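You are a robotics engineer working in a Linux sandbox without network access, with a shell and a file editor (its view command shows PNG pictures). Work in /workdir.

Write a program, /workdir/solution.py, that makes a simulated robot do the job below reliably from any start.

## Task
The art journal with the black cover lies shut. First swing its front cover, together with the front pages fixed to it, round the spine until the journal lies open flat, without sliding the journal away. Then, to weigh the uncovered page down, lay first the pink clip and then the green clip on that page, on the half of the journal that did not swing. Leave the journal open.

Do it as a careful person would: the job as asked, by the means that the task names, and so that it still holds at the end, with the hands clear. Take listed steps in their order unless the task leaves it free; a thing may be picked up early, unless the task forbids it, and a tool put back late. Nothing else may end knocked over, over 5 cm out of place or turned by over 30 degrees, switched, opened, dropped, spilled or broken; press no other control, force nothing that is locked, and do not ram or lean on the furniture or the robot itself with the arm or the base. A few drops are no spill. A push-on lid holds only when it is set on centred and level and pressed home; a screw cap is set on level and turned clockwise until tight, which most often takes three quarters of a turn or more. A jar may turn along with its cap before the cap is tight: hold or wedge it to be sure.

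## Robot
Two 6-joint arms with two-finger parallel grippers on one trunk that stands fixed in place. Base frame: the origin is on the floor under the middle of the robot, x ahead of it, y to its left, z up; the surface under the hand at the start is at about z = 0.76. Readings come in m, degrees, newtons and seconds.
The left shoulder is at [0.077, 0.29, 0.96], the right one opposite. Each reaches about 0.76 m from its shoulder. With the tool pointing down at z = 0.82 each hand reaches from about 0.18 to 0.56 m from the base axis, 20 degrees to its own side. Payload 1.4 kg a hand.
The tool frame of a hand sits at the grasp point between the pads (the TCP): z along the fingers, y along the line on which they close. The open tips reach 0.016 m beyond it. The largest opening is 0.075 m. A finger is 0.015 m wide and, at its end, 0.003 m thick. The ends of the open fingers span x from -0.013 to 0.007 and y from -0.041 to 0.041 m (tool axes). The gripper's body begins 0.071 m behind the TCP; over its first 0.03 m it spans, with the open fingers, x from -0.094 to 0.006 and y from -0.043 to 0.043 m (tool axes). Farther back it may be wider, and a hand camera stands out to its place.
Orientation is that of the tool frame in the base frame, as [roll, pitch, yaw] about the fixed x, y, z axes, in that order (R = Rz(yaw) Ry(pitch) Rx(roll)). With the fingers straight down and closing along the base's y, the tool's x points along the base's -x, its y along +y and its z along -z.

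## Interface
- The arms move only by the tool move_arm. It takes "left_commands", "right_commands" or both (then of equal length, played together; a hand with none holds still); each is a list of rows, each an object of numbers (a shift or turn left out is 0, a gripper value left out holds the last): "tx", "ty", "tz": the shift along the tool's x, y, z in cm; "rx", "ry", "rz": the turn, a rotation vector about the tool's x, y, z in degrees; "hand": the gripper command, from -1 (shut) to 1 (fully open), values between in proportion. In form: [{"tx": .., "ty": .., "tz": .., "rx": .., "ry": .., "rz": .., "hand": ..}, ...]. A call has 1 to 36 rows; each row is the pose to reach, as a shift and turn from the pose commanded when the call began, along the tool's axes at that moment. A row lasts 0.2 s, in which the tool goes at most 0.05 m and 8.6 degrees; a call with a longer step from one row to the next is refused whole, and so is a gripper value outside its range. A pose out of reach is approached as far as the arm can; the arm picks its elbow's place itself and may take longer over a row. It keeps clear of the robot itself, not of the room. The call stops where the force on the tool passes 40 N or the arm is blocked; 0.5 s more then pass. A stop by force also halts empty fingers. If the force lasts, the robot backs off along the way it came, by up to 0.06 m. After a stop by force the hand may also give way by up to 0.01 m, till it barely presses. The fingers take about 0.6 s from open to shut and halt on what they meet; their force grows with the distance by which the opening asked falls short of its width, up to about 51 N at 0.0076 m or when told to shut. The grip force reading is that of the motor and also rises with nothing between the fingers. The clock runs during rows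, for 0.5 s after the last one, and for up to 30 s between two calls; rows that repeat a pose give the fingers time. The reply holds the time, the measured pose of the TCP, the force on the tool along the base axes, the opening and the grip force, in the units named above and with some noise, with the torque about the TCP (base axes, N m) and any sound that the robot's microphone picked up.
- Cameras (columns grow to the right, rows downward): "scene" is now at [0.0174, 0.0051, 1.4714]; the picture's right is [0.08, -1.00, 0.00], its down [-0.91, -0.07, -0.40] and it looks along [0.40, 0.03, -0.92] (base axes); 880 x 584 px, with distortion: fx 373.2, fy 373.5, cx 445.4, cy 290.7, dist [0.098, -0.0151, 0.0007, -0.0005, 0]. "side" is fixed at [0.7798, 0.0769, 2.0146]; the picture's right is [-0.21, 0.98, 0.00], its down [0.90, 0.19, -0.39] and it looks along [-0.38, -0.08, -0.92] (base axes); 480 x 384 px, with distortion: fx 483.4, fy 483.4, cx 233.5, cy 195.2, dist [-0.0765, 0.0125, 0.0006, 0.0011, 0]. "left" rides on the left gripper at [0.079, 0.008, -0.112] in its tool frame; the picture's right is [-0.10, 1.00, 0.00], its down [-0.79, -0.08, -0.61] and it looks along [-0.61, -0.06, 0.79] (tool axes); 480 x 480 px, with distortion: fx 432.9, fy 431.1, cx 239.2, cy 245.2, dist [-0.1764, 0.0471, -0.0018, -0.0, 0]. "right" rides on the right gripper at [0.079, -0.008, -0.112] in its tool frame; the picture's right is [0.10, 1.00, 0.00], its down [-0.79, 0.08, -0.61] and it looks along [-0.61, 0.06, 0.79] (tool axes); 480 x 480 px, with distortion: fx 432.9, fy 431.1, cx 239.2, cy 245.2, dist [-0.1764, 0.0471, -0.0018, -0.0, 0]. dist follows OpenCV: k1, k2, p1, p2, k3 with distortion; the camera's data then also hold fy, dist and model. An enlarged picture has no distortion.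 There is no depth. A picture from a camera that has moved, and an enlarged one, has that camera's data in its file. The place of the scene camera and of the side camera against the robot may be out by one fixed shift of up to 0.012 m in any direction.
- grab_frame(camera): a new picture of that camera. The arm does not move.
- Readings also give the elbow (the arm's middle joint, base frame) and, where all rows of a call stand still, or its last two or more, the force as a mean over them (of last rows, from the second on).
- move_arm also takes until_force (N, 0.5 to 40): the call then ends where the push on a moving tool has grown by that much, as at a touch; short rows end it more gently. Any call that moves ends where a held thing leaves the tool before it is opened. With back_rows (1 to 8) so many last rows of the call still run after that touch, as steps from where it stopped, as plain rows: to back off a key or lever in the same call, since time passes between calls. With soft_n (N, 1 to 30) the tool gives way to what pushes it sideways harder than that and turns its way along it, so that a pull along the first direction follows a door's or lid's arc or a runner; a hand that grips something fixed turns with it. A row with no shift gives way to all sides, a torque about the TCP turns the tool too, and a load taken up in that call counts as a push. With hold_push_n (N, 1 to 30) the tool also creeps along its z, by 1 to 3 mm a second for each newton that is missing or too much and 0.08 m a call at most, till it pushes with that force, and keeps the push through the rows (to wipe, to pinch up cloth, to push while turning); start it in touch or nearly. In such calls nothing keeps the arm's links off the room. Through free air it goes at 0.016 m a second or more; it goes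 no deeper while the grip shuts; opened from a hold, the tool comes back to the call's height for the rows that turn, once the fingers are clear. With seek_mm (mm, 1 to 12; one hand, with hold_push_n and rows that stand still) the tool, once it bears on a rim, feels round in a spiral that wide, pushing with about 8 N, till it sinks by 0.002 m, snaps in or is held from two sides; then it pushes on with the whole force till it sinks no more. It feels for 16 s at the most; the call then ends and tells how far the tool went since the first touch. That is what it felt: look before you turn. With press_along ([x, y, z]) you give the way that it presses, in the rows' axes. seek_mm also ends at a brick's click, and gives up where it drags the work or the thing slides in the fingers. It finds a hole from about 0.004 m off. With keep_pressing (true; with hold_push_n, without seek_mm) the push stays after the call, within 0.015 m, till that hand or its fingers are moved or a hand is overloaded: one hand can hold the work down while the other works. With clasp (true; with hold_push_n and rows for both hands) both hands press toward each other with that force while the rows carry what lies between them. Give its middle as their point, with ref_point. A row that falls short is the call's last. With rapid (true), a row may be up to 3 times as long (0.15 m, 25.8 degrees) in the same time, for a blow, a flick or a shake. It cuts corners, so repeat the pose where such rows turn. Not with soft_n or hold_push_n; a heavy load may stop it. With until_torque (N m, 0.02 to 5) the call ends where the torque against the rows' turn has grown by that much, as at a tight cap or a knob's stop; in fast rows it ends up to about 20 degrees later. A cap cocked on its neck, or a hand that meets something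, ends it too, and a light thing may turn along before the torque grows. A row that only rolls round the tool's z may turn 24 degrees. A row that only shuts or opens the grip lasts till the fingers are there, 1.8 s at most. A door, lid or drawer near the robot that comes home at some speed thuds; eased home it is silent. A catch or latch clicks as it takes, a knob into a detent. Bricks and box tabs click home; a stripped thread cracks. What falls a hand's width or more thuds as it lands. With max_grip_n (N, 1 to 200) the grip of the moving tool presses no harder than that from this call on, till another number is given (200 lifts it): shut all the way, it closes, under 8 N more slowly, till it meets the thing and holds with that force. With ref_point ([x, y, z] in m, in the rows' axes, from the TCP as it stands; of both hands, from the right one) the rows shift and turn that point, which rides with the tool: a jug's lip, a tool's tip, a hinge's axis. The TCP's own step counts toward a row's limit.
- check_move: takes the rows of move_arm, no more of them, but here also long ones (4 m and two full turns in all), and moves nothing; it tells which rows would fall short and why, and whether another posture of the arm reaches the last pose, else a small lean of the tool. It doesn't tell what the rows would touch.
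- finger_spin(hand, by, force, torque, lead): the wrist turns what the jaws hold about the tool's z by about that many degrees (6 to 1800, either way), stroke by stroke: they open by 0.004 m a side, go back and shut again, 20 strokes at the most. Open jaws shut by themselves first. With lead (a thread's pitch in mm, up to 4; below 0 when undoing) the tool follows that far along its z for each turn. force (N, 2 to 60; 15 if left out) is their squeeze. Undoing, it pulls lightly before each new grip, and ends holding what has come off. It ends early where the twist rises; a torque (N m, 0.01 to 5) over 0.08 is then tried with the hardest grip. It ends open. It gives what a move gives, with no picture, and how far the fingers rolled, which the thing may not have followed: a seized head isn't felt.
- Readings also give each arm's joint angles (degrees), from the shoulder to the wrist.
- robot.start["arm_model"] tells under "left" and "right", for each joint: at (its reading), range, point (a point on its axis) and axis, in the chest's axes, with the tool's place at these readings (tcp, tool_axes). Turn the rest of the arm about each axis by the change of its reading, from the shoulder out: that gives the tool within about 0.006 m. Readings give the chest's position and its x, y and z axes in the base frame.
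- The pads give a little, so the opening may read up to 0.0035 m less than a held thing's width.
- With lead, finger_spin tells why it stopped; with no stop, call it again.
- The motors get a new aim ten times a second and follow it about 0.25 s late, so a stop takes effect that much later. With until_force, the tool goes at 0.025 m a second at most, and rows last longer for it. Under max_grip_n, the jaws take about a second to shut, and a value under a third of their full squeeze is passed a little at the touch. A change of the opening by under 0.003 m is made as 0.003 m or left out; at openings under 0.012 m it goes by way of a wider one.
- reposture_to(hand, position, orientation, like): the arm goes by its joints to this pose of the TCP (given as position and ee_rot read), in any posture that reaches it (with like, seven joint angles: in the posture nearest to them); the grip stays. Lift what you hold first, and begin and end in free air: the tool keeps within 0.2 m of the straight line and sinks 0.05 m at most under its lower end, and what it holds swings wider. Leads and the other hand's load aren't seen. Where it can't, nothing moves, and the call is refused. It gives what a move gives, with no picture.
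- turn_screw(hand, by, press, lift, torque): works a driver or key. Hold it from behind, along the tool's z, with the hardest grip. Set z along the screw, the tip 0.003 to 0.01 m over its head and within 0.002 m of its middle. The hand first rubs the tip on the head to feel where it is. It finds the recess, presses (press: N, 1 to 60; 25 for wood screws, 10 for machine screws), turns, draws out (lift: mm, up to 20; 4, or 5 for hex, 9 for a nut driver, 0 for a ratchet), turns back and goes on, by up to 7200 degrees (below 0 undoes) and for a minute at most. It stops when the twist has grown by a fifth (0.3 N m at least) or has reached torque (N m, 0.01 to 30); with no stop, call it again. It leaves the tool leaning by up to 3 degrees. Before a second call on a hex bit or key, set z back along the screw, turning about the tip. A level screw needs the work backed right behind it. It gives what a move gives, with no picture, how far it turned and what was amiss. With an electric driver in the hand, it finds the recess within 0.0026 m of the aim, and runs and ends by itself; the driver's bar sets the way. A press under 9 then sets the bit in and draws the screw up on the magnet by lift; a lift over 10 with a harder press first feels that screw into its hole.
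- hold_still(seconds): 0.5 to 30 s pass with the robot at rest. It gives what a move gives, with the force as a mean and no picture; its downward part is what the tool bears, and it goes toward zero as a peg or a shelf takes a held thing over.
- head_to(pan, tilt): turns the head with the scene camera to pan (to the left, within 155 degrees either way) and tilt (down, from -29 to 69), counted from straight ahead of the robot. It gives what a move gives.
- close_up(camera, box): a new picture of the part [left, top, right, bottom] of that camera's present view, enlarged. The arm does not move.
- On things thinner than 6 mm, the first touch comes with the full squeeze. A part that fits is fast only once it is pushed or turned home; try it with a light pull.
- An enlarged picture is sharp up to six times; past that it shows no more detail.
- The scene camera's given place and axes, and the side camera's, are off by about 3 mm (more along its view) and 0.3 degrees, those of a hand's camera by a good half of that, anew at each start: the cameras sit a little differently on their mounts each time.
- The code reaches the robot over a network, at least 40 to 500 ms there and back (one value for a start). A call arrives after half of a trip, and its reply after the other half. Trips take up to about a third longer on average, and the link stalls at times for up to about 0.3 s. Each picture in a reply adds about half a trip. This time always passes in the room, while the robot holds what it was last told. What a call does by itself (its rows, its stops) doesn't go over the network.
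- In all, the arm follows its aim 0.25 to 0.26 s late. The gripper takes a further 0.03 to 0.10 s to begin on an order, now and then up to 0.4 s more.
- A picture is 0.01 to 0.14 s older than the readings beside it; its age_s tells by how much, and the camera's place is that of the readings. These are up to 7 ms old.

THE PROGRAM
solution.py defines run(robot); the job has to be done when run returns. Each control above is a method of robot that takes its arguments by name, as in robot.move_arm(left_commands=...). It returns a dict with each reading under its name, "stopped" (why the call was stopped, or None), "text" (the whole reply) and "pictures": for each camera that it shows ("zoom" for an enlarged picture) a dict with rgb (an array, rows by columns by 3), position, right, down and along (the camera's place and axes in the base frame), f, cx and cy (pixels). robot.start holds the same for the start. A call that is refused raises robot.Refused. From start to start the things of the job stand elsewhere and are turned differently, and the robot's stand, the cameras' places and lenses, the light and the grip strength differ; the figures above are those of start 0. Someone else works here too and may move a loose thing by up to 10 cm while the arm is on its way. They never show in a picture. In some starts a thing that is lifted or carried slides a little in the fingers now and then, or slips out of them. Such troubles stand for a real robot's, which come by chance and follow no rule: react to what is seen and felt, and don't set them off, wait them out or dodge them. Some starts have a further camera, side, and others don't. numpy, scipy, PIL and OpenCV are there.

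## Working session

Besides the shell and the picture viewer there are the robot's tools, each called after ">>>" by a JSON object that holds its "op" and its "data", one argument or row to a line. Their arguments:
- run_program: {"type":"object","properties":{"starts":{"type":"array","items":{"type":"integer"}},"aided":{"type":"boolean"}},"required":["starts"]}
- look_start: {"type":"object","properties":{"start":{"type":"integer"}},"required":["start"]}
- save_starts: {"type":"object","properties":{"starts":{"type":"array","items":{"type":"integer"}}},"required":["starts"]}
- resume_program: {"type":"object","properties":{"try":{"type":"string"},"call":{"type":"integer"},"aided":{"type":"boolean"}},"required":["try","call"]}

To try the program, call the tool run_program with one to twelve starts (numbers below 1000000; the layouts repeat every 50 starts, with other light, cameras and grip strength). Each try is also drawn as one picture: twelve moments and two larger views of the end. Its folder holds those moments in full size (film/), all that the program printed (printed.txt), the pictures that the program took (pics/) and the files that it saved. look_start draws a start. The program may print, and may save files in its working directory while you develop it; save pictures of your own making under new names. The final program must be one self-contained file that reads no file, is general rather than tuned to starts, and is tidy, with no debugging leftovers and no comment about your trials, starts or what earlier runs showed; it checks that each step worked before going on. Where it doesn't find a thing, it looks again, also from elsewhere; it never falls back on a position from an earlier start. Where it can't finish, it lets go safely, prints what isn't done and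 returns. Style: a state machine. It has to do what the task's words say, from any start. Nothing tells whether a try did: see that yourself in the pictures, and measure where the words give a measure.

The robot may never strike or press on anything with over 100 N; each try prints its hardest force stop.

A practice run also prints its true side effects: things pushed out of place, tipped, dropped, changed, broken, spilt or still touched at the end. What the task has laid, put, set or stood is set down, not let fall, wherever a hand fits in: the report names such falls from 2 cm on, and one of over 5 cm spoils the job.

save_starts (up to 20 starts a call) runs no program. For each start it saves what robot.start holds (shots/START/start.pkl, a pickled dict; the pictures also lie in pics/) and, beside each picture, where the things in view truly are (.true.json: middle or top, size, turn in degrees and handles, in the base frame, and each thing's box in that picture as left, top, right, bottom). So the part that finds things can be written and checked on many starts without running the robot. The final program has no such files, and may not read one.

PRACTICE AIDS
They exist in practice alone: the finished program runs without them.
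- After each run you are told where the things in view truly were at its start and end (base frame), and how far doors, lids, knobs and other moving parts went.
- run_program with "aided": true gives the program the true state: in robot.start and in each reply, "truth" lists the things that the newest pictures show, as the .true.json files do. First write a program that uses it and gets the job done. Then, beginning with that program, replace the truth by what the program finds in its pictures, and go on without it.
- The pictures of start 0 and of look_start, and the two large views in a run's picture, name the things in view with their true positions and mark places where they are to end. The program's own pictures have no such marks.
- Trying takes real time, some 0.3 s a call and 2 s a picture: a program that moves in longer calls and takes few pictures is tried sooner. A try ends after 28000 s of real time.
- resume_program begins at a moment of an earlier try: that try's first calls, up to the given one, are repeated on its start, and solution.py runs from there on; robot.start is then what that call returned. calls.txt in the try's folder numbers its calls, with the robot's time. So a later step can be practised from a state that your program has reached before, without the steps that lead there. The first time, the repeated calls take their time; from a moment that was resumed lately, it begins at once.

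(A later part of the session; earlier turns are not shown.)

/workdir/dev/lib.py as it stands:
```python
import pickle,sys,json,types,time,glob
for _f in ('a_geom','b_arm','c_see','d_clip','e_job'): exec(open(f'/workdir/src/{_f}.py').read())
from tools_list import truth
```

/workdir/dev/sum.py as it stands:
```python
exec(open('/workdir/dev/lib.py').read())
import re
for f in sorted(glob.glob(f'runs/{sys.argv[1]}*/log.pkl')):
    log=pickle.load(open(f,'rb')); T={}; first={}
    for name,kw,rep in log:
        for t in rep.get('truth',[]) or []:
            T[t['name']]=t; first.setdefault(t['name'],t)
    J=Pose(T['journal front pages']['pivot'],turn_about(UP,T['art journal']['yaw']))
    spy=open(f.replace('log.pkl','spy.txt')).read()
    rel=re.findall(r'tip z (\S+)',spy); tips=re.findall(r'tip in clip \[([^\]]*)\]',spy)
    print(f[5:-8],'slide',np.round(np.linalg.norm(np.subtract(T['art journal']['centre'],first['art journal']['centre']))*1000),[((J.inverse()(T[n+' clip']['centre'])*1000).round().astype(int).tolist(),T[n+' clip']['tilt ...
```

```bash
cd /workdir; python dev/sum.py 031; for r in 031_start336 031_start186; do echo == $r; grep -v sway runs/$r/spy.txt | cut -c1-170; done
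```

```text
031_start186 slide 2.0 [([93, -66, 10], 1), ([32, -54, 9], 1)] rel ['-6.1', '6.8', '8.2'] tips ['0.5 1.4 5.6', '1.4 3.5 4.3', '-1.6 1.3 6.9'] hook ['150.5  -8.   -5.5'] Trouble 0
031_start336 slide 14.0 [([96, -65, 10], 1), ([34, -51, 9], 1)] rel ['-4.2', '9.4', '9.7'] tips ['2.3 0.5 6.', '1. -0.9 5.5', '-0.8 1.1 6.8'] hook ['149.7  -7.6  -6.1'] Trouble 0
031_start356 slide 1.0 [([78, 45, 8], 1), ([75, -35, 7], 1)] rel ['7.8', '3.3'] tips ['-2.1 -1.2 3.9', '-2.7 -2.8 1.2'] hook ['147.7 -11.6  -7. '] Trouble 1
031_start386 slide 8.0 [([97, -66, 10], 1), ([33, -55, 9], 1)] rel ['-7.9', '5.6', '3.5'] tips ['-0.6 0.6 3.7', '2.3 -0.3 2.9', '-1.6 1.4 5.4'] hook ['149.8  -7.6  -6.9'] Trouble 0
031_start436 slide 2.0 [([98, -49, 10], 1), ([32, -49, 9], 1)] rel ['-6.3', '5.2', '5.2'] tips ['-2.1 1.7 5.7', '1.6 0.7 3.5', '2.7 2.2 6.'] hook ['151.7  -8.7  -5.9'] Trouble 0
031_start486 slide 1.0 [([93, -62, 10], 2), ([31, -52, 9], 2)] rel ['-3.2', '10.1', '9.0'] tips ['-3.7 0.8 7.', '-1.5 1.3 5.5', '-2.5 6.8 7.6'] hook ['151.4  -5.9  -6.1'] Trouble 0
== 031_start336
[0 t0] survey
  # 1 journal (-0.0, [0.559, 0.051, 0.772])
  # 4 pink ([0.342, -0.135, 0.768], 159.0, 0)
  # 4 green ([0.411, 0.015, 0.768], -123.0, 0)
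[6 t6] calibrate
  cal [-0.   0.1 -0.7  1.4 -0.8  1.2] [16.5 -1.2  1.5]
  cal [-1.   0.3 -0.7  5.  -0.5  1.3] [25.7 -6.2  2.8]
[28 t36] plan_opening
  way None green
[28 t36] plan_move
  move green 15 [ 125.8 -202.9  -18.3]
[28 t36] pick
  width 0.0171 tip in clip [2.3 0.5 6. ] side False err [14.4 -2.9]
[38 t50] carry
  release: width 0.0171 tip z -4.2
  # 43 green ([0.499, -0.18, 0.772], -166.0, 4)
[45 t61] survey
[48 t64] plan_opening
  way (True, 1, -87, 31) green
[48 t64] hook
  sight 51 [-0.3 -1.4 -0.1] [-0.2  0.1  0. ] [ 8. 46. 87. -5. 59. 63.] [-1.   0.3 -0.7  5.  -0.5  1.3]
  sight 53 [-0.1 -0.9  0. ] [-0.2  0.   0. ] [ 8. 46. 87. -5. 59. 63.] [-1.   0.4 -0.9  5.1 -0.4  1.3]
  sight 57 [ 1.4 -0.3 -0.5] [ 0.1  0.2 -0.1] [10. 63. 71. -6. 61. 65.] [-1.   0.4 -0.9  5.1 -0.4  1.3]
  tip [149.7  -7.6  -6.1] tabshift [ 1.4 -0.3 -0.5] None
[59 t75] lift
  # 61 journal (5.9, [0.559, 0.051, 0.772])
  # 62 journal (16.9, [0.56, 0.052, 0.772])
  # 65 journal (26.3, [0.56, 0.052, 0.772])
  # 66 journal (37.5, [0.561, 0.053, 0.772])
  # 67 journal (46.9, [0.561, 0.053, 0.772])
  # 68 journal (56.6, [0.561, 0.053, 0.772])
  # 69 journal (68.0, [0.561, 0.053, 0.772])
  tip [ 51.2  -4.2 132.6] tabshift [ 1.4 -0.3 -0.5] 70
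[71 t88] slide_along
  # 72 journal (68.7, [0.561, 0.055, 0.772])
  # 73 journal (75.8, [0.562, 0.061, 0.772])
  # 74 journal (84.6, [0.561, 0.061, 0.772])
  tip [ 32.1 -83.6  83.7] tabshift [ 1.4 -0.3 -0.5] 89
[79 t96] lay_open
  # 80 journal (171.9, [0.561, 0.061, 0.772])
  # 81 journal (175.6, [0.562, 0.063, 0.772])
  # 82 journal (180.7, [0.562, 0.063, 0.772])
[83 t110] survey
[85 t115] plan_move
  move pink 24 [ 98.5 -58.    0. ]
[85 t115] pick
  width 0.0171 tip in clip [ 1.  -0.9  5.5] side False err [ 19.1 -11.5]
[94 t127] carry
  release: width 0.0171 tip z 9.4
  # 99 pink ([0.586, -0.051, 0.783], -158.0, 1)
[101 t138] survey
[103 t142] plan_move
  move green 24 [ 34. -46.   0.]
[103 t142] pick
  width 0.0171 tip in clip [-0.8  1.1  6.8] side False err [19.4 -5.2]
[114 t154] carry
  release: width 0.0171 tip z 9.7
  # 119 green ([0.55, 0.002, 0.784], -150.0, 1)
[121 t165] survey
The journal is open, both clips are on it.
== 031_start186
[0 t0] survey
  # 1 journal (-0.0, [0.559, 0.051, 0.772])
  # 4 pink ([0.342, -0.135, 0.768], 159.0, 0)
  # 4 green ([0.411, 0.015, 0.768], -123.0, 0)
[6 t7] calibrate
  cal [-0.2 -0.2 -0.3  1.8 -0.9  0.9] [2.5 7.1 1.1]
  cal [-0.7  0.1 -0.3  4.6 -0.5  1.6] [14.  -2.1  2. ]
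[28 t42] plan_opening
  way None green
[28 t42] plan_move
  move green 15 [ 125.8 -202.9  -17.7]
[28 t42] pick
  width 0.0171 tip in clip [0.5 1.4 5.6] side False err [-0.6  5. ]
[37 t59] carry
  release: width 0.0171 tip z -6.1
  # 42 green ([0.494, -0.179, 0.771], -164.0, 1)
[44 t72] survey
  # 46 green ([0.494, -0.178, 0.771], -164.0, 8)
[47 t75] plan_opening
  way (True, 1, -87, 31) green
[47 t75] hook
  sight 50 [1.  0.7 1.8] [ 0.3 -0.2  0.3] [ 8. 47. 87. -5. 59. 63.] [-0.7  0.1 -0.3  4.6 -0.5  1.6]
  sight 52 [0.5 0.1 1.3] [ 0.1 -0.1  0.2] [ 8. 47. 87. -5. 59. 63.] [-0.7  0.1 -0.1  4.6 -0.5  1.6]
  sight 57 [0.7 1.9 0.9] [0.3 0.  0.3] [11. 64. 69. -6. 61. 65.] [-0.7  0.1 -0.1  4.6 -0.5  1.6]
  tip [150.5  -8.   -5.5] tabshift [0.7 1.9 0.9] None
[59 t91] lift
  # 61 journal (8.8, [0.559, 0.051, 0.772])
  # 62 journal (19.0, [0.559, 0.051, 0.772])
  # 65 journal (28.5, [0.559, 0.051, 0.772])
  # 66 journal (37.9, [0.559, 0.051, 0.772])
  # 67 journal (46.8, [0.559, 0.051, 0.772])
  # 68 journal (57.7, [0.559, 0.051, 0.772])
  # 69 journal (69.0, [0.559, 0.051, 0.772])
  tip [ 51.3  -1.7 128. ] tabshift [0.7 1.9 0.9] 70
[71 t106] slide_along
  # 72 journal (75.6, [0.559, 0.051, 0.772])
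  # 73 journal (95.9, [0.559, 0.051, 0.772])
  tip [ 32.1 -82.5  83. ] tabshift [0.7 1.9 0.9] 99
[79 t116] lay_open
  # 80 journal (168.3, [0.558, 0.051, 0.772])
  # 81 journal (172.2, [0.558, 0.052, 0.772])
  # 82 journal (180.7, [0.558, 0.052, 0.772])
[83 t132] survey
[85 t138] plan_move
  move pink 21 [ 98.5 -58.    0. ]
[85 t138] pick
  width 0.0171 tip in clip [1.4 3.5 4.3] side False err [ 5.2 -1.9]
[94 t152] carry
  release: width 0.0171 tip z 6.8
  # 99 pink ([0.578, -0.061, 0.783], -155.0, 0)
[101 t165] survey
[103 t169] plan_move
  move green 21 [ 34. -46.   0.]
[103 t169] pick
  width 0.0171 tip in clip [-1.6  1.3  6.9] side False err [5.  2.3]
[112 t184] carry
  release: width 0.0171 tip z 8.2
  # 117 green ([0.543, -0.009, 0.783], -149.0, 2)
[119 t196] survey
The journal is open, both clips are on it.
```

View /workdir/runs/031_start336/film.png

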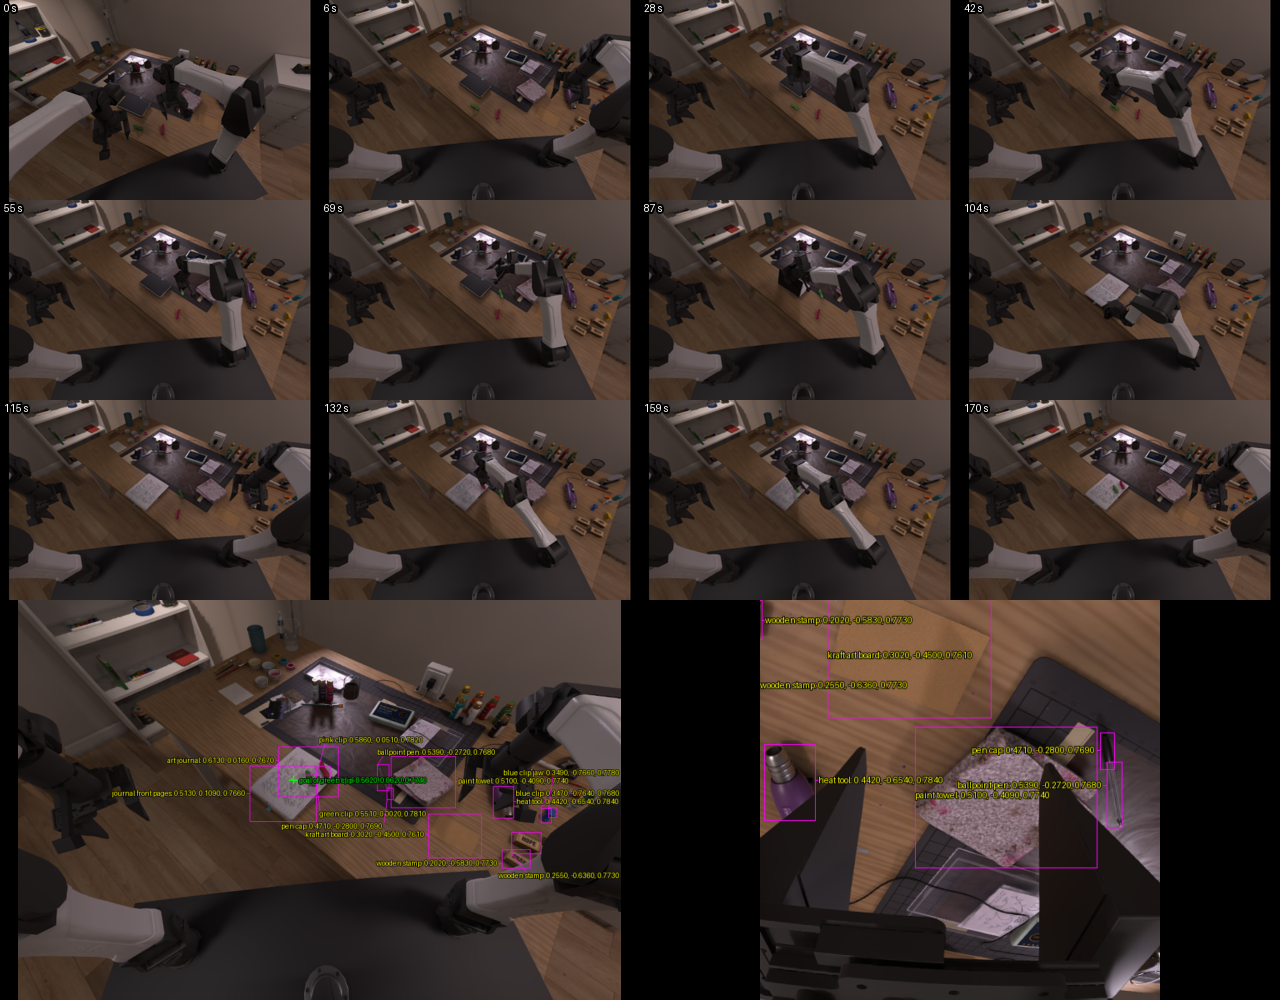

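>>> {"op": "run_program", "data": {
  "starts": [402,409,413,416,422,427,429,434,451,460,468,482],
  "aided": true
}}

```text
start 402: the program ran to its end; ended at 161 s after 113 calls; force stops 0; side effects: none; picture: runs/032_start402/film.png
truly, at the start (base frame, m): journal front pages middle [0.567, -0.027, 0.777], turned to -0.0 degrees (shut 0.0, open 183.0); pink clip middle [0.438, -0.225, 0.768], turned -52.0 degrees; art journal middle [0.568, -0.029, 0.767], turned -135.0 degrees; green clip middle [0.46, -0.098, 0.768], turned -93.0 degrees; pink clip jaw middle [0.44, -0.227, 0.778], turned to -0.0 degrees (shut 0.0, open 34.0); green clip jaw middle [0.46, -0.101, 0.778], turned to -0.0 degrees (shut 0.0, open 34.0); pen cap middle [0.471, -0.35, 0.769], turned -175.0 degrees; written journal page middle [0.568, -0.026, 0.773], turned to -0.0 degrees (shut 0.0, open 181.0); blank journal page middle [0.568, -0.026, 0.773], turned to -0.0 degrees (shut 0.0, open 181.0); ballpoint pen middle [0.539, -0.343, 0.768], turned -175.0 degrees; kraft art board middle [0.302, -0.521, 0.761], turned -42.0 degrees
truly, at the end (base frame, m): journal front pages middle [0.664, 0.069, 0.767], turned to 182.1 degrees (shut 0.0, open 183.0); pink clip middle [0.591, -0.065, 0.782], turned 22.0 degrees; art journal middle [0.569, -0.028, 0.767], turned -135.0 degrees; green clip middle [0.526, -0.008, 0.781], turned -148.0 degrees; kraft art board middle [0.302, -0.521, 0.761], turned -42.0 degrees; pen cap middle [0.471, -0.35, 0.769], turned -175.0 degrees; paint towel middle [0.51, -0.48, 0.774], its own corners [[0.541, -0.372, 0.766], [0.53, -0.375, 0.772], [0.519, -0.367, 0.776], [0.544, -0.377, 0.783]], 27% lying open; ballpoint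 pen middle [0.539, -0.343, 0.768], turned -175.0 degrees; wooden stamp middle [0.202, -0.654, 0.773], turned -138.0 degrees; wooden stamp middle [0.255, -0.707, 0.773], turned -131.0 degrees; heat tool middle [0.442, -0.725, 0.784], turned 163.0 degrees
truly, parts that move: journal front pages turns from 0 (shut) to 183 (open) degrees: -0 at the start, -0 to 182.1 on the way, 182.1 at the end; pink clip jaw turns from 0 (shut) to 34 (open) degrees: -0 at the start, -0 to -0 on the way, -0 at the end; green clip jaw turns from 0 (shut) to 34 (open) degrees: -0 at the start, -0 to -0 on the way, -0 at the end; written journal page turns from 0 (shut) to 181 (open) degrees: -0 at the start, -0 to -0 on the way, -0 at the end; blank journal page turns from 0 (shut) to 181 (open) degrees: -0 at the start, -0 to -0 on the way, -0 at the end; stamp case lid turns from 0 (shut) to 175 (open) degrees: -0 at the start, -0 to -0 on the way, -0 at the end

start 409: the program ran to its end; ended at 178 s after 109 calls; force stops 0; side effects: none; picture: runs/032_start409/film.png
truly, at the start (base frame, m): journal front pages middle [0.532, 0.009, 0.777], turned to -0.0 degrees (shut 0.0, open 183.0); pink clip middle [0.334, -0.024, 0.768], turned 80.0 degrees; art journal middle [0.533, 0.007, 0.767], turned -135.0 degrees; green clip middle [0.484, -0.082, 0.768], turned -38.0 degrees; pink clip jaw middle [0.334, -0.021, 0.778], turned to -0.0 degrees (shut 0.0, open 34.0); green clip jaw middle [0.486, -0.084, 0.778], turned to -0.0 degrees (shut 0.0, open 34.0); written journal page middle [0.533, 0.01, 0.773], turned to -0.0 degrees (shut 0.0, open 181.0); blank journal page middle [0.533, 0.01, 0.773], turned to -0.0 degrees (shut 0.0, open 181.0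); pen cap middle [0.436, -0.315, 0.769], turned -175.0 degrees; ballpoint pen middle [0.504, -0.308, 0.768], turned -175.0 degrees
truly, at the end (base frame, m): journal front pages middle [0.627, 0.105, 0.767], turned to 182.1 degrees (shut 0.0, open 183.0); pink clip middle [0.549, -0.028, 0.782], turned 26.0 degrees; art journal middle [0.533, 0.007, 0.767], turned -135.0 degrees; green clip middle [0.494, 0.027, 0.781], turned 38.0 degrees; kraft art board middle [0.267, -0.486, 0.761], turned -42.0 degrees; pen cap middle [0.436, -0.315, 0.769], turned -175.0 degrees; paint towel middle [0.474, -0.445, 0.774], its own corners [[0.505, -0.337, 0.766], [0.495, -0.339, 0.772], [0.484, -0.331, 0.776], [0.509, -0.342, 0.783]], 27% lying open; ballpoint pen middle [0.504, -0.308, 0.768], turned -175.0 degrees; wooden stamp middle [0.166, -0.619, 0.773], turned -138.0 degrees; wooden stamp middle [0.219, -0.672, 0.773], turned -131.0 degrees; heat tool switch middle [0.432, -0.697, 0.812], slid to 0.0 (shut 0.0, open 0.012); heat tool middle [0.406, -0.689, 0.784], turned 163.0 degrees; wooden stamp middle [0.152, -0.704, 0.773], turned -129.0 degrees; wooden stamp middle [0.205, -0.757, 0.773], turned -143.0 degrees; cling stamp middle [0.66, -0.454, 0.769], turned -135.0 degrees
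truly, parts that move: journal front pages turns from 0 (shut) to 183 (open) degrees: -0 at the start, -0 to 182.1 on the way, 182.1 at the end; pink clip jaw turns from 0 (shut) to 34 (open) degrees: -0 at the start, -0 to -0 on the way, -0 at the end; green clip jaw turns from 0 (shut) to 34 (open) degrees: -0 at the start, -0 to -0 on the way, -0 at the end; written journal page turns from 0 (shut) to 181 (open) degrees: -0 at the start, -0 to -0 on the way, -0 at the end; blank journal page turns from 0 (shut) to 181 (open) degrees: -0 at the start, -0 to -0 on the way, -0 at the end; heat tool switch slides from 0 (shut) to 12 (open) mm: 0 at the start, 0 to 0 on the way, 0 at the end

start 413: the program ran to its end; ended at 147 s after 91 calls; force stops 0; side effects: none; picture: runs/032_start413/film.png
truly, at the start (base frame, m): journal front pages middle [0.496, -0.027, 0.777], turned to -0.0 degrees (shut 0.0, open 183.0); pink clip middle [0.306, -0.195, 0.768], turned 58.0 degrees; art journal middle [0.498, -0.029, 0.767], turned -135.0 degrees; green clip middle [0.385, -0.139, 0.768], turned -177.0 degrees; pink clip jaw middle [0.307, -0.193, 0.778], turned to -0.0 degrees (shut 0.0, open 34.0); green clip jaw middle [0.382, -0.139, 0.778], turned to -0.0 degrees (shut 0.0, open 34.0); pen cap middle [0.401, -0.35, 0.769], turned -175.0 degrees; ballpoint pen middle [0.469, -0.343, 0.768], turned -175.0 degrees; written journal page middle [0.497, -0.026, 0.773], turned to -0.0 degrees (shut 0.0, open 181.0); blank journal page middle [0.497, -0.026, 0.773], turned to -0.0 degrees (shut 0.0, open 181.0); paint towel middle [0.439, -0.48, 0.774], its own corners [[0.47, -0.372, 0.766], [0.459, -0.375, 0.772], [0.449, -0.367, 0.776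], [0.474, -0.377, 0.783]], 27% lying open; kraft art board middle [0.231, -0.521, 0.761], turned -42.0 degrees
truly, at the end (base frame, m): journal front pages middle [0.595, 0.072, 0.767], turned to 182.1 degrees (shut 0.0, open 183.0); pink clip middle [0.519, -0.057, 0.782], turned 28.0 degrees; art journal middle [0.5, -0.026, 0.767], turned -135.0 degrees; green clip middle [0.462, -0.003, 0.781], turned -143.0 degrees; pen cap middle [0.401, -0.35, 0.769], turned -175.0 degrees; kraft art board middle [0.231, -0.521, 0.761], turned -42.0 degrees; paint towel middle [0.439, -0.48, 0.774], its own corners [[0.47, -0.372, 0.766], [0.459, -0.375, 0.772], [0.449, -0.367, 0.776], [0.474, -0.377, 0.783]], 27% lying open; ballpoint pen middle [0.469, -0.343, 0.768], turned -175.0 degrees; wooden stamp middle [0.131, -0.654, 0.773], turned -138.0 degrees; heat tool switch middle [0.396, -0.732, 0.812], slid to 0.0 (shut 0.0, open 0.012); wooden stamp middle [0.184, -0.707, 0.773], turned -131.0 degrees; heat tool middle [0.371, -0.725, 0.784], turned 163.0 degrees; cling stamp middle [0.624, -0.489, 0.769], turned -135.0 degrees; wooden stamp middle [0.117, -0.739, 0.773], turned -129.0 degrees; stamp case lid middle [0.643, -0.573, 0.784], turned to -0.0 degrees (shut 0.0, open 175.0); heart stamp set middle [0.664, -0.543, 0.789], turned -133.0 degrees
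truly, parts that move: journal front pages turns from 0 (shut) to 183 (open) degrees: -0 at the start, -0 to 182.1 on the way, 182.1 at the end; pink clip jaw turns from 0 (shut) to 34 (open) degrees: -0 at the start, -0 to 0.4 on the way, -0 at the end; green clip jaw turns from 0 (shut) to 34 (open) degrees: -0 at the start, -0 to -0 on the way, -0 at the end; written journal page turns from 0 (shut) to 181 (open) degrees: -0 at the start, -0 to -0 on the way, -0 at the end; blank journal page turns from 0 (shut) to 181 (open) degrees: -0 at the start, -0 to -0 on the way, -0 at the end; stamp case lid turns from 0 (shut) to 175 (open) degrees: -0 at the start, -0 to -0 on the way, -0 at the end; heat tool switch slides from 0 (shut) to 12 (open) mm: 0 at the start, 0 to 0 on the way, 0 at the end

start 416: the program ran to its end; ended at 217 s after 152 calls; force stops 0; side effects: none; picture: runs/032_start416/film.png
truly, at the start (base frame, m): journal front pages middle [0.559, -0.001, 0.777], turned to -0.0 degrees (shut 0.0, open 183.0); pink clip middle [0.309, -0.172, 0.768], turned 171.0 degrees; art journal middle [0.561, -0.004, 0.767], turned -135.0 degrees; green clip middle [0.432, -0.056, 0.768], turned 93.0 degrees; pink clip jaw middle [0.306, -0.171, 0.778], turned to -0.0 degrees (shut 0.0, open 34.0); green clip jaw middle [0.432, -0.053, 0.778], turned to -0.0 degrees (shut 0.0, open 34.0); pen cap middle [0.436, -0.315, 0.769], turned -175.0 degrees; ballpoint pen middle [0.504, -0.308, 0.768], turned -175.0 degrees; written journal page middle [0.56, 0.0, 0.773], turned to -0.0 degrees (shut 0.0, open 181.0); blank journal page middle [0.56, 0.0, 0.773], turned to -0.0 degrees (shut 0.0, open 181.0); paint towel middle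 [0.474, -0.445, 0.774], its own corners [[0.505, -0.337, 0.766], [0.495, -0.339, 0.772], [0.484, -0.331, 0.776], [0.509, -0.342, 0.783]], 27% lying open; kraft art board middle [0.267, -0.486, 0.761], turned -42.0 degrees
truly, at the end (base frame, m): journal front pages middle [0.656, 0.095, 0.768], turned to 182.1 degrees (shut 0.0, open 183.0); pink clip middle [0.574, -0.038, 0.782], turned -152.0 degrees; art journal middle [0.561, -0.003, 0.767], turned -135.0 degrees; green clip middle [0.522, 0.015, 0.783], turned 45.0 degrees; kraft art board middle [0.267, -0.486, 0.761], turned -42.0 degrees; pen cap middle [0.436, -0.315, 0.769], turned -175.0 degrees; paint towel middle [0.474, -0.445, 0.774], its own corners [[0.505, -0.337, 0.766], [0.495, -0.339, 0.772], [0.484, -0.331, 0.776], [0.509, -0.342, 0.783]], 27% lying open; ballpoint pen middle [0.504, -0.308, 0.768], turned -175.0 degrees; wooden stamp middle [0.166, -0.619, 0.773], turned -138.0 degrees; wooden stamp middle [0.219, -0.672, 0.773], turned -131.0 degrees; heat tool switch middle [0.432, -0.697, 0.812], slid to 0.0 (shut 0.0, open 0.012); heat tool middle [0.406, -0.689, 0.784], turned 163.0 degrees; cling stamp middle [0.66, -0.454, 0.769], turned -135.0 degrees
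truly, parts that move: journal front pages turns from 0 (shut) to 183 (open) degrees: -0 at the start, -0 to 182.1 on the way, 182.1 at the end; pink clip jaw turns from 0 (shut) to 34 (open) degrees: -0 at the start, -0 to -0 on the way, -0 at the end; green clip jaw turns from 0 (shut) to 34 (open) degrees: -0 at the start, -0 to -0 on the way, -0 at the end; written journal page turns from 0 (shut) to 181 (open) degrees: -0 at the start, -0 to -0 on the way, -0 at the end; blank journal page turns from 0 (shut) to 181 (open) degrees: -0 at the start, -0 to -0 on the way, -0 at the end; heat tool switch slides from 0 (shut) to 12 (open) mm: 0 at the start, 0 to 0 on the way, 0 at the end
Trouble in carry: the right arm stopped: stopped in row 1 (right hand): the held thing left the tool; the commanded pose is now the measured one
Trouble in pick: the green clip is not where it was

start 422: the program ran to its end; ended at 184 s after 129 calls; force stops 0; side effects: none; picture: runs/032_start422/film.png
truly, at the start (base frame, m): journal front pages middle [0.532, 0.009, 0.777], turned to -0.0 degrees (shut 0.0, open 183.0); pink clip middle [0.458, -0.088, 0.768], turned 174.0 degrees; art journal middle [0.533, 0.007, 0.767], turned -135.0 degrees; green clip middle [0.403, -0.037, 0.768], turned 62.0 degrees; green clip jaw middle [0.405, -0.034, 0.778], turned to -0.0 degrees (shut 0.0, open 34.0); pink clip jaw middle [0.454, -0.088, 0.778], turned to -0.0 degrees (shut 0.0, open 34.0); pen cap middle [0.436, -0.315, 0.769], turned -175.0 degrees; written journal page middle [0.533, 0.01, 0.773], turned to -0.0 degrees (shut 0.0, open 181.0); blank journal page middle [0.533, 0.01, 0.773], turned to -0.0 degrees (shut 0.0, open 181.0);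 ballpoint pen middle [0.504, -0.308, 0.768], turned -175.0 degrees; paint towel middle [0.474, -0.445, 0.774], its own corners [[0.505, -0.337, 0.766], [0.495, -0.339, 0.772], [0.484, -0.331, 0.776], [0.509, -0.342, 0.783]], 27% lying open; kraft art board middle [0.267, -0.486, 0.761], turned -42.0 degrees
truly, at the end (base frame, m): journal front pages middle [0.628, 0.106, 0.767], turned to 182.1 degrees (shut 0.0, open 183.0); pink clip middle [0.549, -0.028, 0.782], turned -151.0 degrees; art journal middle [0.534, 0.007, 0.767], turned -135.0 degrees; green clip middle [0.496, 0.028, 0.781], turned 38.0 degrees; kraft art board middle [0.267, -0.486, 0.761], turned -42.0 degrees; pen cap middle [0.436, -0.315, 0.769], turned -175.0 degrees; paint towel middle [0.474, -0.445, 0.774], its own corners [[0.505, -0.337, 0.766], [0.495, -0.339, 0.772], [0.484, -0.331, 0.776], [0.509, -0.342, 0.783]], 27% lying open; ballpoint pen middle [0.504, -0.308, 0.768], turned -175.0 degrees; wooden stamp middle [0.166, -0.619, 0.773], turned -138.0 degrees; wooden stamp middle [0.219, -0.672, 0.773], turned -131.0 degrees; heat tool switch middle [0.432, -0.697, 0.812], slid to 0.0 (shut 0.0, open 0.012); heat tool middle [0.406, -0.689, 0.784], turned 163.0 degrees; wooden stamp middle [0.152, -0.704, 0.773], turned -129.0 degrees; wooden stamp middle [0.205, -0.757, 0.773], turned -143.0 degrees; cling stamp middle [0.66, -0.454, 0.769], turned -135.0 degrees
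truly, parts that move: journal front pages turns from 0 (shut) to 183 (open) degrees: -0 at the start, -0 to 182.1 on the way, 182.1 at the end; green clip jaw turns from 0 (shut) to 34 (open) degrees: -0 at the start, -0 to -0 on the way, -0 at the end; pink clip jaw turns from 0 (shut) to 34 (open) degrees: -0 at the start, -0 to -0 on the way, -0 at the end; written journal page turns from 0 (shut) to 181 (open) degrees: -0 at the start, -0 to -0 on the way, -0 at the end; blank journal page turns from 0 (shut) to 181 (open) degrees: -0 at the start, -0 to -0 on the way, -0 at the end; blue clip jaw turns from 0 (shut) to 34 (open) degrees: -0 at the start, -0 to -0 on the way, -0 at the end; stamp case lid turns from 0 (shut) to 175 (open) degrees: -0 at the start, -0 to -0 on the way, -0 at the end; heat tool switch slides from 0 (shut) to 12 (open) mm: 0 at the start, 0 to 0 on the way, 0 at the end

start 427: the program ran to its end; ended at 157 s after 109 calls; force stops 0; side effects: none; picture: runs/032_start427/film.png
truly, at the start (base frame, m): journal front pages middle [0.532, 0.009, 0.777], turned to -0.0 degrees (shut 0.0, open 183.0); pink clip middle [0.407, -0.095, 0.768], turned -127.0 degrees; art journal middle [0.533, 0.006, 0.767], turned -135.0 degrees; green clip middle [0.501, -0.127, 0.768], turned 2.0 degrees; pink clip jaw middle [0.405, -0.097, 0.778], turned to -0.0 degrees (shut 0.0, open 34.0); written journal page middle [0.533, 0.01, 0.773], turned to -0.0 degrees (shut 0.0, open 181.0); blank journal page middle [0.533, 0.01, 0.773], turned to -0.0 degrees (shut 0.0, open 181.0); green clip jaw middle [0.504, -0.127, 0.778], turned to -0.0 degrees (shut 0.0, open 34.0); pen cap middle [0.436, -0.315, 0.769],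 turned -175.0 degrees; ballpoint pen middle [0.504, -0.308, 0.768], turned -175.0 degrees
truly, at the end (base frame, m): journal front pages middle [0.627, 0.105, 0.767], turned to 182.1 degrees (shut 0.0, open 183.0); pink clip middle [0.552, -0.033, 0.782], turned -152.0 degrees; art journal middle [0.533, 0.006, 0.767], turned -135.0 degrees; green clip middle [0.497, 0.022, 0.781], turned 37.0 degrees; kraft art board middle [0.267, -0.486, 0.761], turned -42.0 degrees; pen cap middle [0.436, -0.315, 0.769], turned -175.0 degrees; paint towel middle [0.474, -0.445, 0.774], its own corners [[0.505, -0.337, 0.766], [0.495, -0.339, 0.772], [0.484, -0.332, 0.776], [0.509, -0.342, 0.783]], 27% lying open; ballpoint pen middle [0.504, -0.308, 0.768], turned -175.0 degrees; wooden stamp middle [0.219, -0.672, 0.773], turned -131.0 degrees; heat tool middle [0.406, -0.689, 0.784], turned 163.0 degrees; cling stamp middle [0.66, -0.454, 0.769], turned -135.0 degrees
truly, parts that move: journal front pages turns from 0 (shut) to 183 (open) degrees: -0 at the start, -0 to 182.1 on the way, 182.1 at the end; pink clip jaw turns from 0 (shut) to 34 (open) degrees: -0 at the start, -0 to -0 on the way, -0 at the end; written journal page turns from 0 (shut) to 181 (open) degrees: -0 at the start, -0 to -0 on the way, -0 at the end; blank journal page turns from 0 (shut) to 181 (open) degrees: -0 at the start, -0 to -0 on the way, -0 at the end; green clip jaw turns from 0 (shut) to 34 (open) degrees: -0 at the start, -0 to -0 on the way, -0 at the end; blue clip jaw turns from 0 (shut) to 34 (open) degrees: -0 at the start, -0 to -0 on the way, -0 at the end; stamp case lid turns from 0 (shut) to 175 (open) degrees: -0 at the start, -0 to -0 on the way, -0 at the end

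start 429: the program ran to its end; ended at 205 s after 127 calls; force stops 0; side effects: none; picture: runs/032_start429/film.png
truly, at the start (base frame, m): journal front pages middle [0.567, 0.044, 0.777], turned to -0.0 degrees (shut 0.0, open 183.0); pink clip middle [0.394, -0.103, 0.768], turned 150.0 degrees; art journal middle [0.568, 0.042, 0.767], turned -135.0 degrees; green clip middle [0.446, -0.021, 0.768], turned -31.0 degrees; pink clip jaw middle [0.391, -0.101, 0.778], turned to -0.0 degrees (shut 0.0, open 34.0); green clip jaw middle [0.449, -0.022, 0.778], turned to -0.0 degrees (shut 0.0, open 34.0); pen cap middle [0.471, -0.28, 0.769], turned -175.0 degrees; written journal page middle [0.568, 0.045, 0.773], turned to -0.0 degrees (shut 0.0, open 181.0); blank journal page middle [0.568, 0.045, 0.773], turned to -0.0 degrees (shut 0.0, open 181.0); ballpoint pen middle [0.539, -0.272, 0.768], turned -175.0 degrees; kraft art board middle [0.302, -0.45, 0.761], turned -42.0 degrees
truly, at the end (base frame, m): journal front pages middle [0.666, 0.142, 0.767], turned to 182.1 degrees (shut 0.0, open 183.0); pink clip middle [0.589, 0.009, 0.782], turned -150.0 degrees; art journal middle [0.571, 0.044, 0.767], turned -135.0 degrees; green clip middle [0.533, 0.062, 0.781], turned 37.0 degrees; kraft art board middle [0.302, -0.45, 0.761], turned -42.0 degrees; wooden stamp middle [0.202, -0.583, 0.773], turned -138.0 degrees; paint towel middle [0.51, -0.41, 0.774], its own corners [[0.541, -0.301, 0.766], [0.53, -0.304, 0.772], [0.519, -0.296, 0.776], [0.544, -0.307, 0.783]], 27% lying open; pen cap middle [0.471, -0.28, 0.769], turned -175.0 degrees; wooden stamp middle [0.255, -0.636, 0.773], turned -131.0 degrees; ballpoint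 pen middle [0.539, -0.272, 0.768], turned -175.0 degrees; wooden stamp middle [0.187, -0.668, 0.773], turned -129.0 degrees; heat tool middle [0.441, -0.654, 0.784], turned 163.0 degrees; wooden stamp middle [0.24, -0.721, 0.773], turned -143.0 degrees; blue clip jaw middle [0.348, -0.766, 0.778], turned to -0.0 degrees (shut 0.0, open 34.0); blue clip middle [0.346, -0.764, 0.768], turned -51.0 degrees
truly, parts that move: journal front pages turns from 0 (shut) to 183 (open) degrees: -0 at the start, -0 to 182.1 on the way, 182.1 at the end; pink clip jaw turns from 0 (shut) to 34 (open) degrees: -0 at the start, -0 to -0 on the way, -0 at the end; green clip jaw turns from 0 (shut) to 34 (open) degrees: -0 at the start, -0 to -0 on the way, -0 at the end; written journal page turns from 0 (shut) to 181 (open) degrees: -0 at the start, -0 to -0 on the way, -0 at the end; blank journal page turns from 0 (shut) to 181 (open) degrees: -0 at the start, -0 to -0 on the way, -0 at the end; blue clip jaw turns from 0 (shut) to 34 (open) degrees: -0 at the start, -0 to -0 on the way, -0 at the end; stamp case lid turns from 0 (shut) to 175 (open) degrees: -0 at the start, -0 to -0 on the way, -0 at the end
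Trouble in carry: the right arm stopped: stopped in row 5 (right hand): the held thing left the tool; the commanded pose is now the measured one

start 434: the program ran to its end; ended at 185 s after 108 calls; force stops 0; side effects: none; picture: runs/032_start434/film.png
truly, at the start (base frame, m): journal front pages middle [0.496, 0.044, 0.777], turned to -0.0 degrees (shut 0.0, open 183.0); pink clip middle [0.275, -0.029, 0.768], turned 40.0 degrees; art journal middle [0.498, 0.042, 0.767], turned -135.0 degrees; green clip middle [0.427, -0.127, 0.768], turned 40.0 degrees; pink clip jaw middle [0.277, -0.027, 0.778], turned to -0.0 degrees (shut 0.0, open 34.0); green clip jaw middle [0.429, -0.125, 0.778], turned to -0.0 degrees (shut 0.0, open 34.0); pen cap middle [0.401, -0.28, 0.769], turned -175.0 degrees; ballpoint pen middle [0.469, -0.272, 0.768], turned -175.0 degrees; written journal page middle [0.497, 0.045, 0.773], turned to -0.0 degrees (shut 0.0, open 181.0); blank journal page middle [0.497, 0.045, 0.773], turned to -0.0 degrees (shut 0.0, open 181.0); paint towel middle [0.439, -0.409, 0.774], its own corners [[0.47, -0.301, 0.766], [0.459, -0.304, 0.772], [0.449, -0.296, 0.776], [0.474, -0.307, 0.783]], 27% lying open; kraft art board middle [0.231, -0.45, 0.761], turned -42.0 degrees
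truly, at the end (base frame, m): journal front pages middle [0.593, 0.14, 0.767], turned to 182.1 degrees (shut 0.0, open 183.0); pink clip middle [0.521, 0.007, 0.782], turned 35.0 degrees; art journal middle [0.498, 0.042, 0.767], turned -135.0 degrees; green clip middle [0.458, 0.06, 0.781], turned 42.0 degrees; kraft art board middle [0.231, -0.45, 0.761], turned -42.0 degrees; paint towel middle [0.439, -0.409, 0.774], its own corners [[0.47, -0.301, 0.766], [0.459, -0.304, 0.772], [0.449, -0.296, 0.776], [0.474, -0.307, 0.783]], 27% lying open; pen cap middle [0.401, -0.28, 0.769], turned -175.0 degrees; ballpoint pen middle [0.469, -0.272, 0.768], turned -175.0 degrees; heat tool switch middle [0.396, -0.662, 0.812], slid to 0.0 (shut 0.0, open 0.012); heat tool middle [0.371, -0.654, 0.784], turned 163.0 degrees; wooden stamp middle [0.184, -0.636, 0.773], turned -131.0 degrees; cling stamp middle [0.624, -0.418, 0.769], turned -135.0 degrees; stamp case lid middle [0.643, -0.502, 0.784], turned to -0.0 degrees (shut 0.0, open 175.0); heart stamp set middle [0.664, -0.473, 0.789], turned -133.0 degrees; stamp case middle [0.644, -0.502, 0.773], turned -136.0 degrees; rose stamp set middle [0.676, -0.468, 0.787], turned -137.0 degrees
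truly, parts that move: journal front pages turns from 0 (shut) to 183 (open) degrees: -0 at the start, -0 to 182.1 on the way, 182.1 at the end; pink clip jaw turns from 0 (shut) to 34 (open) degrees: -0 at the start, -0 to -0 on the way, -0 at the end; green clip jaw turns from 0 (shut) to 34 (open) degrees: -0 at the start, -0 to -0 on the way, -0 at the end; written journal page turns from 0 (shut) to 181 (open) degrees: -0 at the start, -0 to -0 on the way, -0 at the end; blank journal page turns from 0 (shut) to 181 (open) degrees: -0 at the start, -0 to -0 on the way, -0 at the end; stamp case lid turns from 0 (shut) to 175 (open) degrees: -0 at the start, -0 to -0 on the way, -0 at the end; heat tool switch slides from 0 (shut) to 12 (open) mm: 0 at the start, 0 to 0 on the way, 0 at the end
Trouble in carry: the right arm stopped: stopped in row 5 (right hand): the held thing left the tool; the commanded pose is now the measured one

start 451: the program ran to its end; ended at 160 s after 92 calls; force stops 0; side effects: none; picture: runs/032_start451/film.png
truly, at the start (base frame, m): journal front pages middle [0.602, 0.009, 0.777], turned to -0.0 degrees (shut 0.0, open 183.0); pink clip middle [0.532, -0.152, 0.768], turned -160.0 degrees; art journal middle [0.604, 0.007, 0.767], turned -135.0 degrees; green clip middle [0.438, -0.199, 0.768], turned -26.0 degrees; green clip jaw middle [0.441, -0.201, 0.778], turned to -0.0 degrees (shut 0.0, open 34.0); pink clip jaw middle [0.53, -0.153, 0.778], turned to -0.0 degrees (shut 0.0, open 34.0); pen cap middle [0.507, -0.315, 0.769], turned -175.0 degrees; ballpoint pen middle [0.575, -0.307, 0.768], turned -175.0 degrees; written journal page middle [0.603, 0.01, 0.773], turned to -0.0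 degrees (shut 0.0, open 181.0); blank journal page middle [0.603, 0.01, 0.773], turned to -0.0 degrees (shut 0.0, open 181.0); kraft art board middle [0.337, -0.486, 0.761], turned -42.0 degrees; paint towel middle [0.545, -0.445, 0.774], its own corners [[0.576, -0.337, 0.766], [0.566, -0.339, 0.772], [0.555, -0.331, 0.776], [0.58, -0.342, 0.783]], 27% lying open
truly, at the end (base frame, m): journal front pages middle [0.698, 0.106, 0.767], turned to 182.1 degrees (shut 0.0, open 183.0); pink clip middle [0.62, -0.028, 0.782], turned -156.0 degrees; art journal middle [0.604, 0.007, 0.767], turned -135.0 degrees; green clip middle [0.569, 0.03, 0.781], turned 32.0 degrees; kraft art board middle [0.337, -0.486, 0.761], turned -42.0 degrees; wooden stamp middle [0.237, -0.619, 0.773], turned -138.0 degrees; pen cap middle [0.507, -0.315, 0.769], turned -175.0 degrees; paint towel middle [0.545, -0.445, 0.774], its own corners [[0.576, -0.337, 0.766], [0.566, -0.339, 0.772], [0.555, -0.331, 0.776], [0.58, -0.342, 0.783]], 27% lying open; wooden stamp middle [0.29, -0.672, 0.773], turned -131.0 degrees; ballpoint pen middle [0.575, -0.307, 0.768], turned -175.0 degrees; wooden stamp middle [0.223, -0.704, 0.773], turned -129.0 degrees; heat tool middle [0.477, -0.689, 0.784], turned 163.0 degrees; wooden stamp middle [0.276, -0.757, 0.773], turned -143.0 degrees
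truly, parts that move: journal front pages turns from 0 (shut) to 183 (open) degrees: -0 at the start, -0 to 182.1 on the way, 182.1 at the end; green clip jaw turns from 0 (shut) to 34 (open) degrees: -0 at the start, -0 to 0.6 on the way, -0 at the end; pink clip jaw turns from 0 (shut) to 34 (open) degrees: -0 at the start, -0 to -0 on the way, -0 at the end; written journal page turns from 0 (shut) to 181 (open) degrees: -0 at the start, -0 to -0 on the way, -0 at the end; blank journal page turns from 0 (shut) to 181 (open) degrees: -0 at the start, -0 to -0 on the way, -0 at the end; stamp case lid turns from 0 (shut) to 175 (open) degrees: -0 at the start, -0 to -0 on the way, -0 at the end

start 460: the program ran to its end; ended at 146 s after 90 calls; force stops 0; side effects: none; picture: runs/032_start460/film.png
truly, at the start (base frame, m): journal front pages middle [0.536, 0.038, 0.777], turned to -0.0 degrees (shut 0.0, open 183.0); pink clip middle [0.313, -0.139, 0.768], turned 110.0 degrees; art journal middle [0.538, 0.036, 0.767], turned -133.0 degrees; green clip middle [0.391, -0.02, 0.768], turned -10.0 degrees; pink clip jaw middle [0.312, -0.136, 0.778], turned to -0.0 degrees (shut 0.0, open 34.0); green clip jaw middle [0.394, -0.021, 0.778], turned to -0.0 degrees (shut 0.0, open 34.0); pen cap middle [0.401, -0.28, 0.769], turned -175.0 degrees; ballpoint pen middle [0.469, -0.272, 0.768], turned -175.0 degrees; written journal page middle [0.537, 0.039, 0.773], turned to -0.0 degrees (shut 0.0, open 181.0); blank journal page middle [0.537, 0.039, 0.773], turned to -0.0 degrees (shut 0.0, open 181.0); paint towel middle [0.439, -0.409, 0.774], its own corners [[0.47, -0.301, 0.766], [0.459, -0.304, 0.772], [0.449, -0.296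, 0.776], [0.474, -0.307, 0.783]], 27% lying open; kraft art board middle [0.231, -0.45, 0.761], turned -42.0 degrees
truly, at the end (base frame, m): journal front pages middle [0.629, 0.136, 0.768], turned to 182.1 degrees (shut 0.0, open 183.0); pink clip middle [0.556, 0.002, 0.782], turned 31.0 degrees; art journal middle [0.538, 0.035, 0.767], turned -133.0 degrees; green clip middle [0.5, 0.053, 0.781], turned 38.0 degrees; kraft art board middle [0.231, -0.45, 0.761], turned -42.0 degrees; paint towel middle [0.439, -0.409, 0.774], its own corners [[0.47, -0.301, 0.766], [0.459, -0.304, 0.772], [0.449, -0.296, 0.776], [0.474, -0.307, 0.783]], 27% lying open; pen cap middle [0.401, -0.28, 0.769], turned -175.0 degrees; ballpoint pen middle [0.469, -0.272, 0.768], turned -175.0 degrees; heat tool switch middle [0.396, -0.662, 0.812], slid to 0.0 (shut 0.0, open 0.012); wooden stamp middle [0.131, -0.583, 0.773], turned -138.0 degrees; heat tool middle [0.371, -0.654, 0.784], turned 163.0 degrees; wooden stamp middle [0.184, -0.636, 0.773], turned -131.0 degrees; cling stamp middle [0.624, -0.418, 0.769], turned -135.0 degrees; wooden stamp middle [0.117, -0.668, 0.773], turned -129.0 degrees; stamp case lid middle [0.643, -0.502, 0.784], turned to -0.0 degrees (shut 0.0, open 175.0); heart stamp set middle [0.664, -0.473, 0.789], turned -133.0 degrees
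truly, parts that move: journal front pages turns from 0 (shut) to 183 (open) degrees: -0 at the start, -0 to 182.1 on the way, 182.1 at the end; pink clip jaw turns from 0 (shut) to 34 (open) degrees: -0 at the start, -0 to -0 on the way, -0 at the end; green clip jaw turns from 0 (shut) to 34 (open) degrees: -0 at the start, -0 to 0.4 on the way, -0 at the end; written journal page turns from 0 (shut) to 181 (open) degrees: -0 at the start, -0 to -0 on the way, -0 at the end; blank journal page turns from 0 (shut) to 181 (open) degrees: -0 at the start, -0 to -0 on the way, -0 at the end; stamp case lid turns from 0 (shut) to 175 (open) degrees: -0 at the start, -0 to -0 on the way, -0 at the end; heat tool switch slides from 0 (shut) to 12 (open) mm: 0 at the start, 0 to 0 on the way, 0 at the end

start 468: the program ran to its end; ended at 188 s after 109 calls; force stops 0; side effects: none; picture: runs/032_start468/film.png
truly, at the start (base frame, m): journal front pages middle [0.532, 0.009, 0.777], turned to -0.0 degrees (shut 0.0, open 183.0); pink clip middle [0.371, -0.032, 0.768], turned 125.0 degrees; art journal middle [0.533, 0.007, 0.767], turned -135.0 degrees; green clip middle [0.347, -0.167, 0.768], turned -163.0 degrees; green clip jaw middle [0.344, -0.168, 0.778], turned to -0.0 degrees (shut 0.0, open 34.0); pink clip jaw middle [0.369, -0.03, 0.778], turned to -0.0 degrees (shut 0.0, open 34.0); written journal page middle [0.533, 0.01, 0.773], turned to -0.0 degrees (shut 0.0, open 181.0); blank journal page middle [0.533, 0.01, 0.773], turned to -0.0 degrees (shut 0.0, open 181.0); pen cap middle [0.436, -0.315, 0.769], turned -175.0 degrees; ballpoint pen middle [0.504, -0.308, 0.768], turned -175.0 degrees
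truly, at the end (base frame, m): journal front pages middle [0.628, 0.106, 0.767], turned to 182.1 degrees (shut 0.0, open 183.0); pink clip middle [0.553, -0.029, 0.782], turned 27.0 degrees; art journal middle [0.534, 0.008, 0.767], turned -135.0 degrees; green clip middle [0.5, 0.027, 0.781], turned -144.0 degrees; kraft art board middle [0.267, -0.486, 0.761], turned -42.0 degrees; pen cap middle [0.436, -0.315, 0.769], turned -175.0 degrees; paint towel middle [0.474, -0.445, 0.774], its own corners [[0.505, -0.337, 0.766], [0.495, -0.339, 0.772], [0.484, -0.331, 0.776], [0.509, -0.342, 0.783]], 27% lying open; ballpoint pen middle [0.504, -0.308, 0.768], turned -175.0 degrees; wooden stamp middle [0.219, -0.672, 0.773], turned -131.0 degrees; heat tool middle [0.406, -0.689, 0.784], turned 163.0 degrees; cling stamp middle [0.66, -0.454, 0.769], turned -135.0 degrees
truly, parts that move: journal front pages turns from 0 (shut) to 183 (open) degrees: -0 at the start, -0 to 182.1 on the way, 182.1 at the end; green clip jaw turns from 0 (shut) to 34 (open) degrees: -0 at the start, -0 to -0 on the way, -0 at the end; pink clip jaw turns from 0 (shut) to 34 (open) degrees: -0 at the start, -0 to -0 on the way, -0 at the end; written journal page turns from 0 (shut) to 181 (open) degrees: -0 at the start, -0 to -0 on the way, -0 at the end; blank journal page turns from 0 (shut) to 181 (open) degrees: -0 at the start, -0 to -0 on the way, -0 at the end; stamp case lid turns from 0 (shut) to 175 (open) degrees: -0 at the start, -0 to -0 on the way, -0 at the end

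start 482: the program ran to its end; ended at 175 s after 101 calls; force stops 0; side effects: none; picture: runs/032_start482/film.png
truly, at the start (base frame, m): journal front pages middle [0.532, 0.009, 0.777], turned to -0.0 degrees (shut 0.0, open 183.0); pink clip middle [0.413, -0.205, 0.768], turned -130.0 degrees; art journal middle [0.533, 0.006, 0.767], turned -135.0 degrees; green clip middle [0.341, -0.042, 0.768], turned 131.0 degrees; green clip jaw middle [0.339, -0.04, 0.778], turned to -0.0 degrees (shut 0.0, open 34.0); pink clip jaw middle [0.411, -0.207, 0.778], turned to -0.0 degrees (shut 0.0, open 34.0); pen cap middle [0.436, -0.315, 0.769], turned -175.0 degrees; written journal page middle [0.533, 0.01, 0.773], turned to -0.0 degrees (shut 0.0, open 181.0); blank journal page middle [0.533, 0.01, 0.773], turned to -0.0 degrees (shut 0.0, open 181.0); ballpoint pen middle [0.504, -0.308, 0.768], turned -175.0 degrees; paint towel middle [0.474, -0.445, 0.774], its own corners [[0.505, -0.337, 0.766], [0.495, -0.339, 0.772], [0.484, -0.332, 0.776], [0.509, -0.342, 0.783]], 27% lying open; kraft art board middle [0.267, -0.486, 0.761], turned -42.0 degrees
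truly, at the end (base frame, m): journal front pages middle [0.632, 0.107, 0.768], turned to 182.1 degrees (shut 0.0, open 183.0); pink clip middle [0.551, -0.025, 0.782], turned -152.0 degrees; art journal middle [0.536, 0.01, 0.767], turned -136.0 degrees; green clip middle [0.494, 0.032, 0.781], turned 36.0 degrees; kraft art board middle [0.267, -0.486, 0.761], turned -42.0 degrees; pen cap middle [0.436, -0.315, 0.769], turned -175.0 degrees; paint towel middle [0.474, -0.445, 0.774], its own corners [[0.505, -0.337, 0.766], [0.495, -0.339, 0.772], [0.484, -0.332, 0.776], [0.509, -0.342, 0.783]], 27% lying open; ballpoint pen middle [0.504, -0.308, 0.768], turned -175.0 degrees; wooden stamp middle [0.219, -0.672, 0.773], turned -131.0 degrees; heat tool middle [0.406, -0.689, 0.784], turned 163.0 degrees; cling stamp middle [0.66, -0.454, 0.769], turned -135.0 degrees
truly, parts that move: journal front pages turns from 0 (shut) to 183 (open) degrees: -0 at the start, -0 to 182.1 on the way, 182.1 at the end; green clip jaw turns from 0 (shut) to 34 (open) degrees: -0 at the start, -0 to 0.2 on the way, -0 at the end; pink clip jaw turns from 0 (shut) to 34 (open) degrees: -0 at the start, -0 to -0 on the way, -0 at the end; written journal page turns from 0 (shut) to 181 (open) degrees: -0 at the start, -0 to -0 on the way, -0 at the end; blank journal page turns from 0 (shut) to 181 (open) degrees: -0 at the start, -0 to -0 on the way, -0 at the end; blue clip jaw turns from 0 (shut) to 34 (open) degrees: -0 at the start, -0 to -0 on the way, -0 at the end; stamp case lid turns from 0 (shut) to 175 (open) degrees: -0 at the start, -0 to -0 on the way, -0 at the end
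Trouble in pick: the pink clip is not where it was
```

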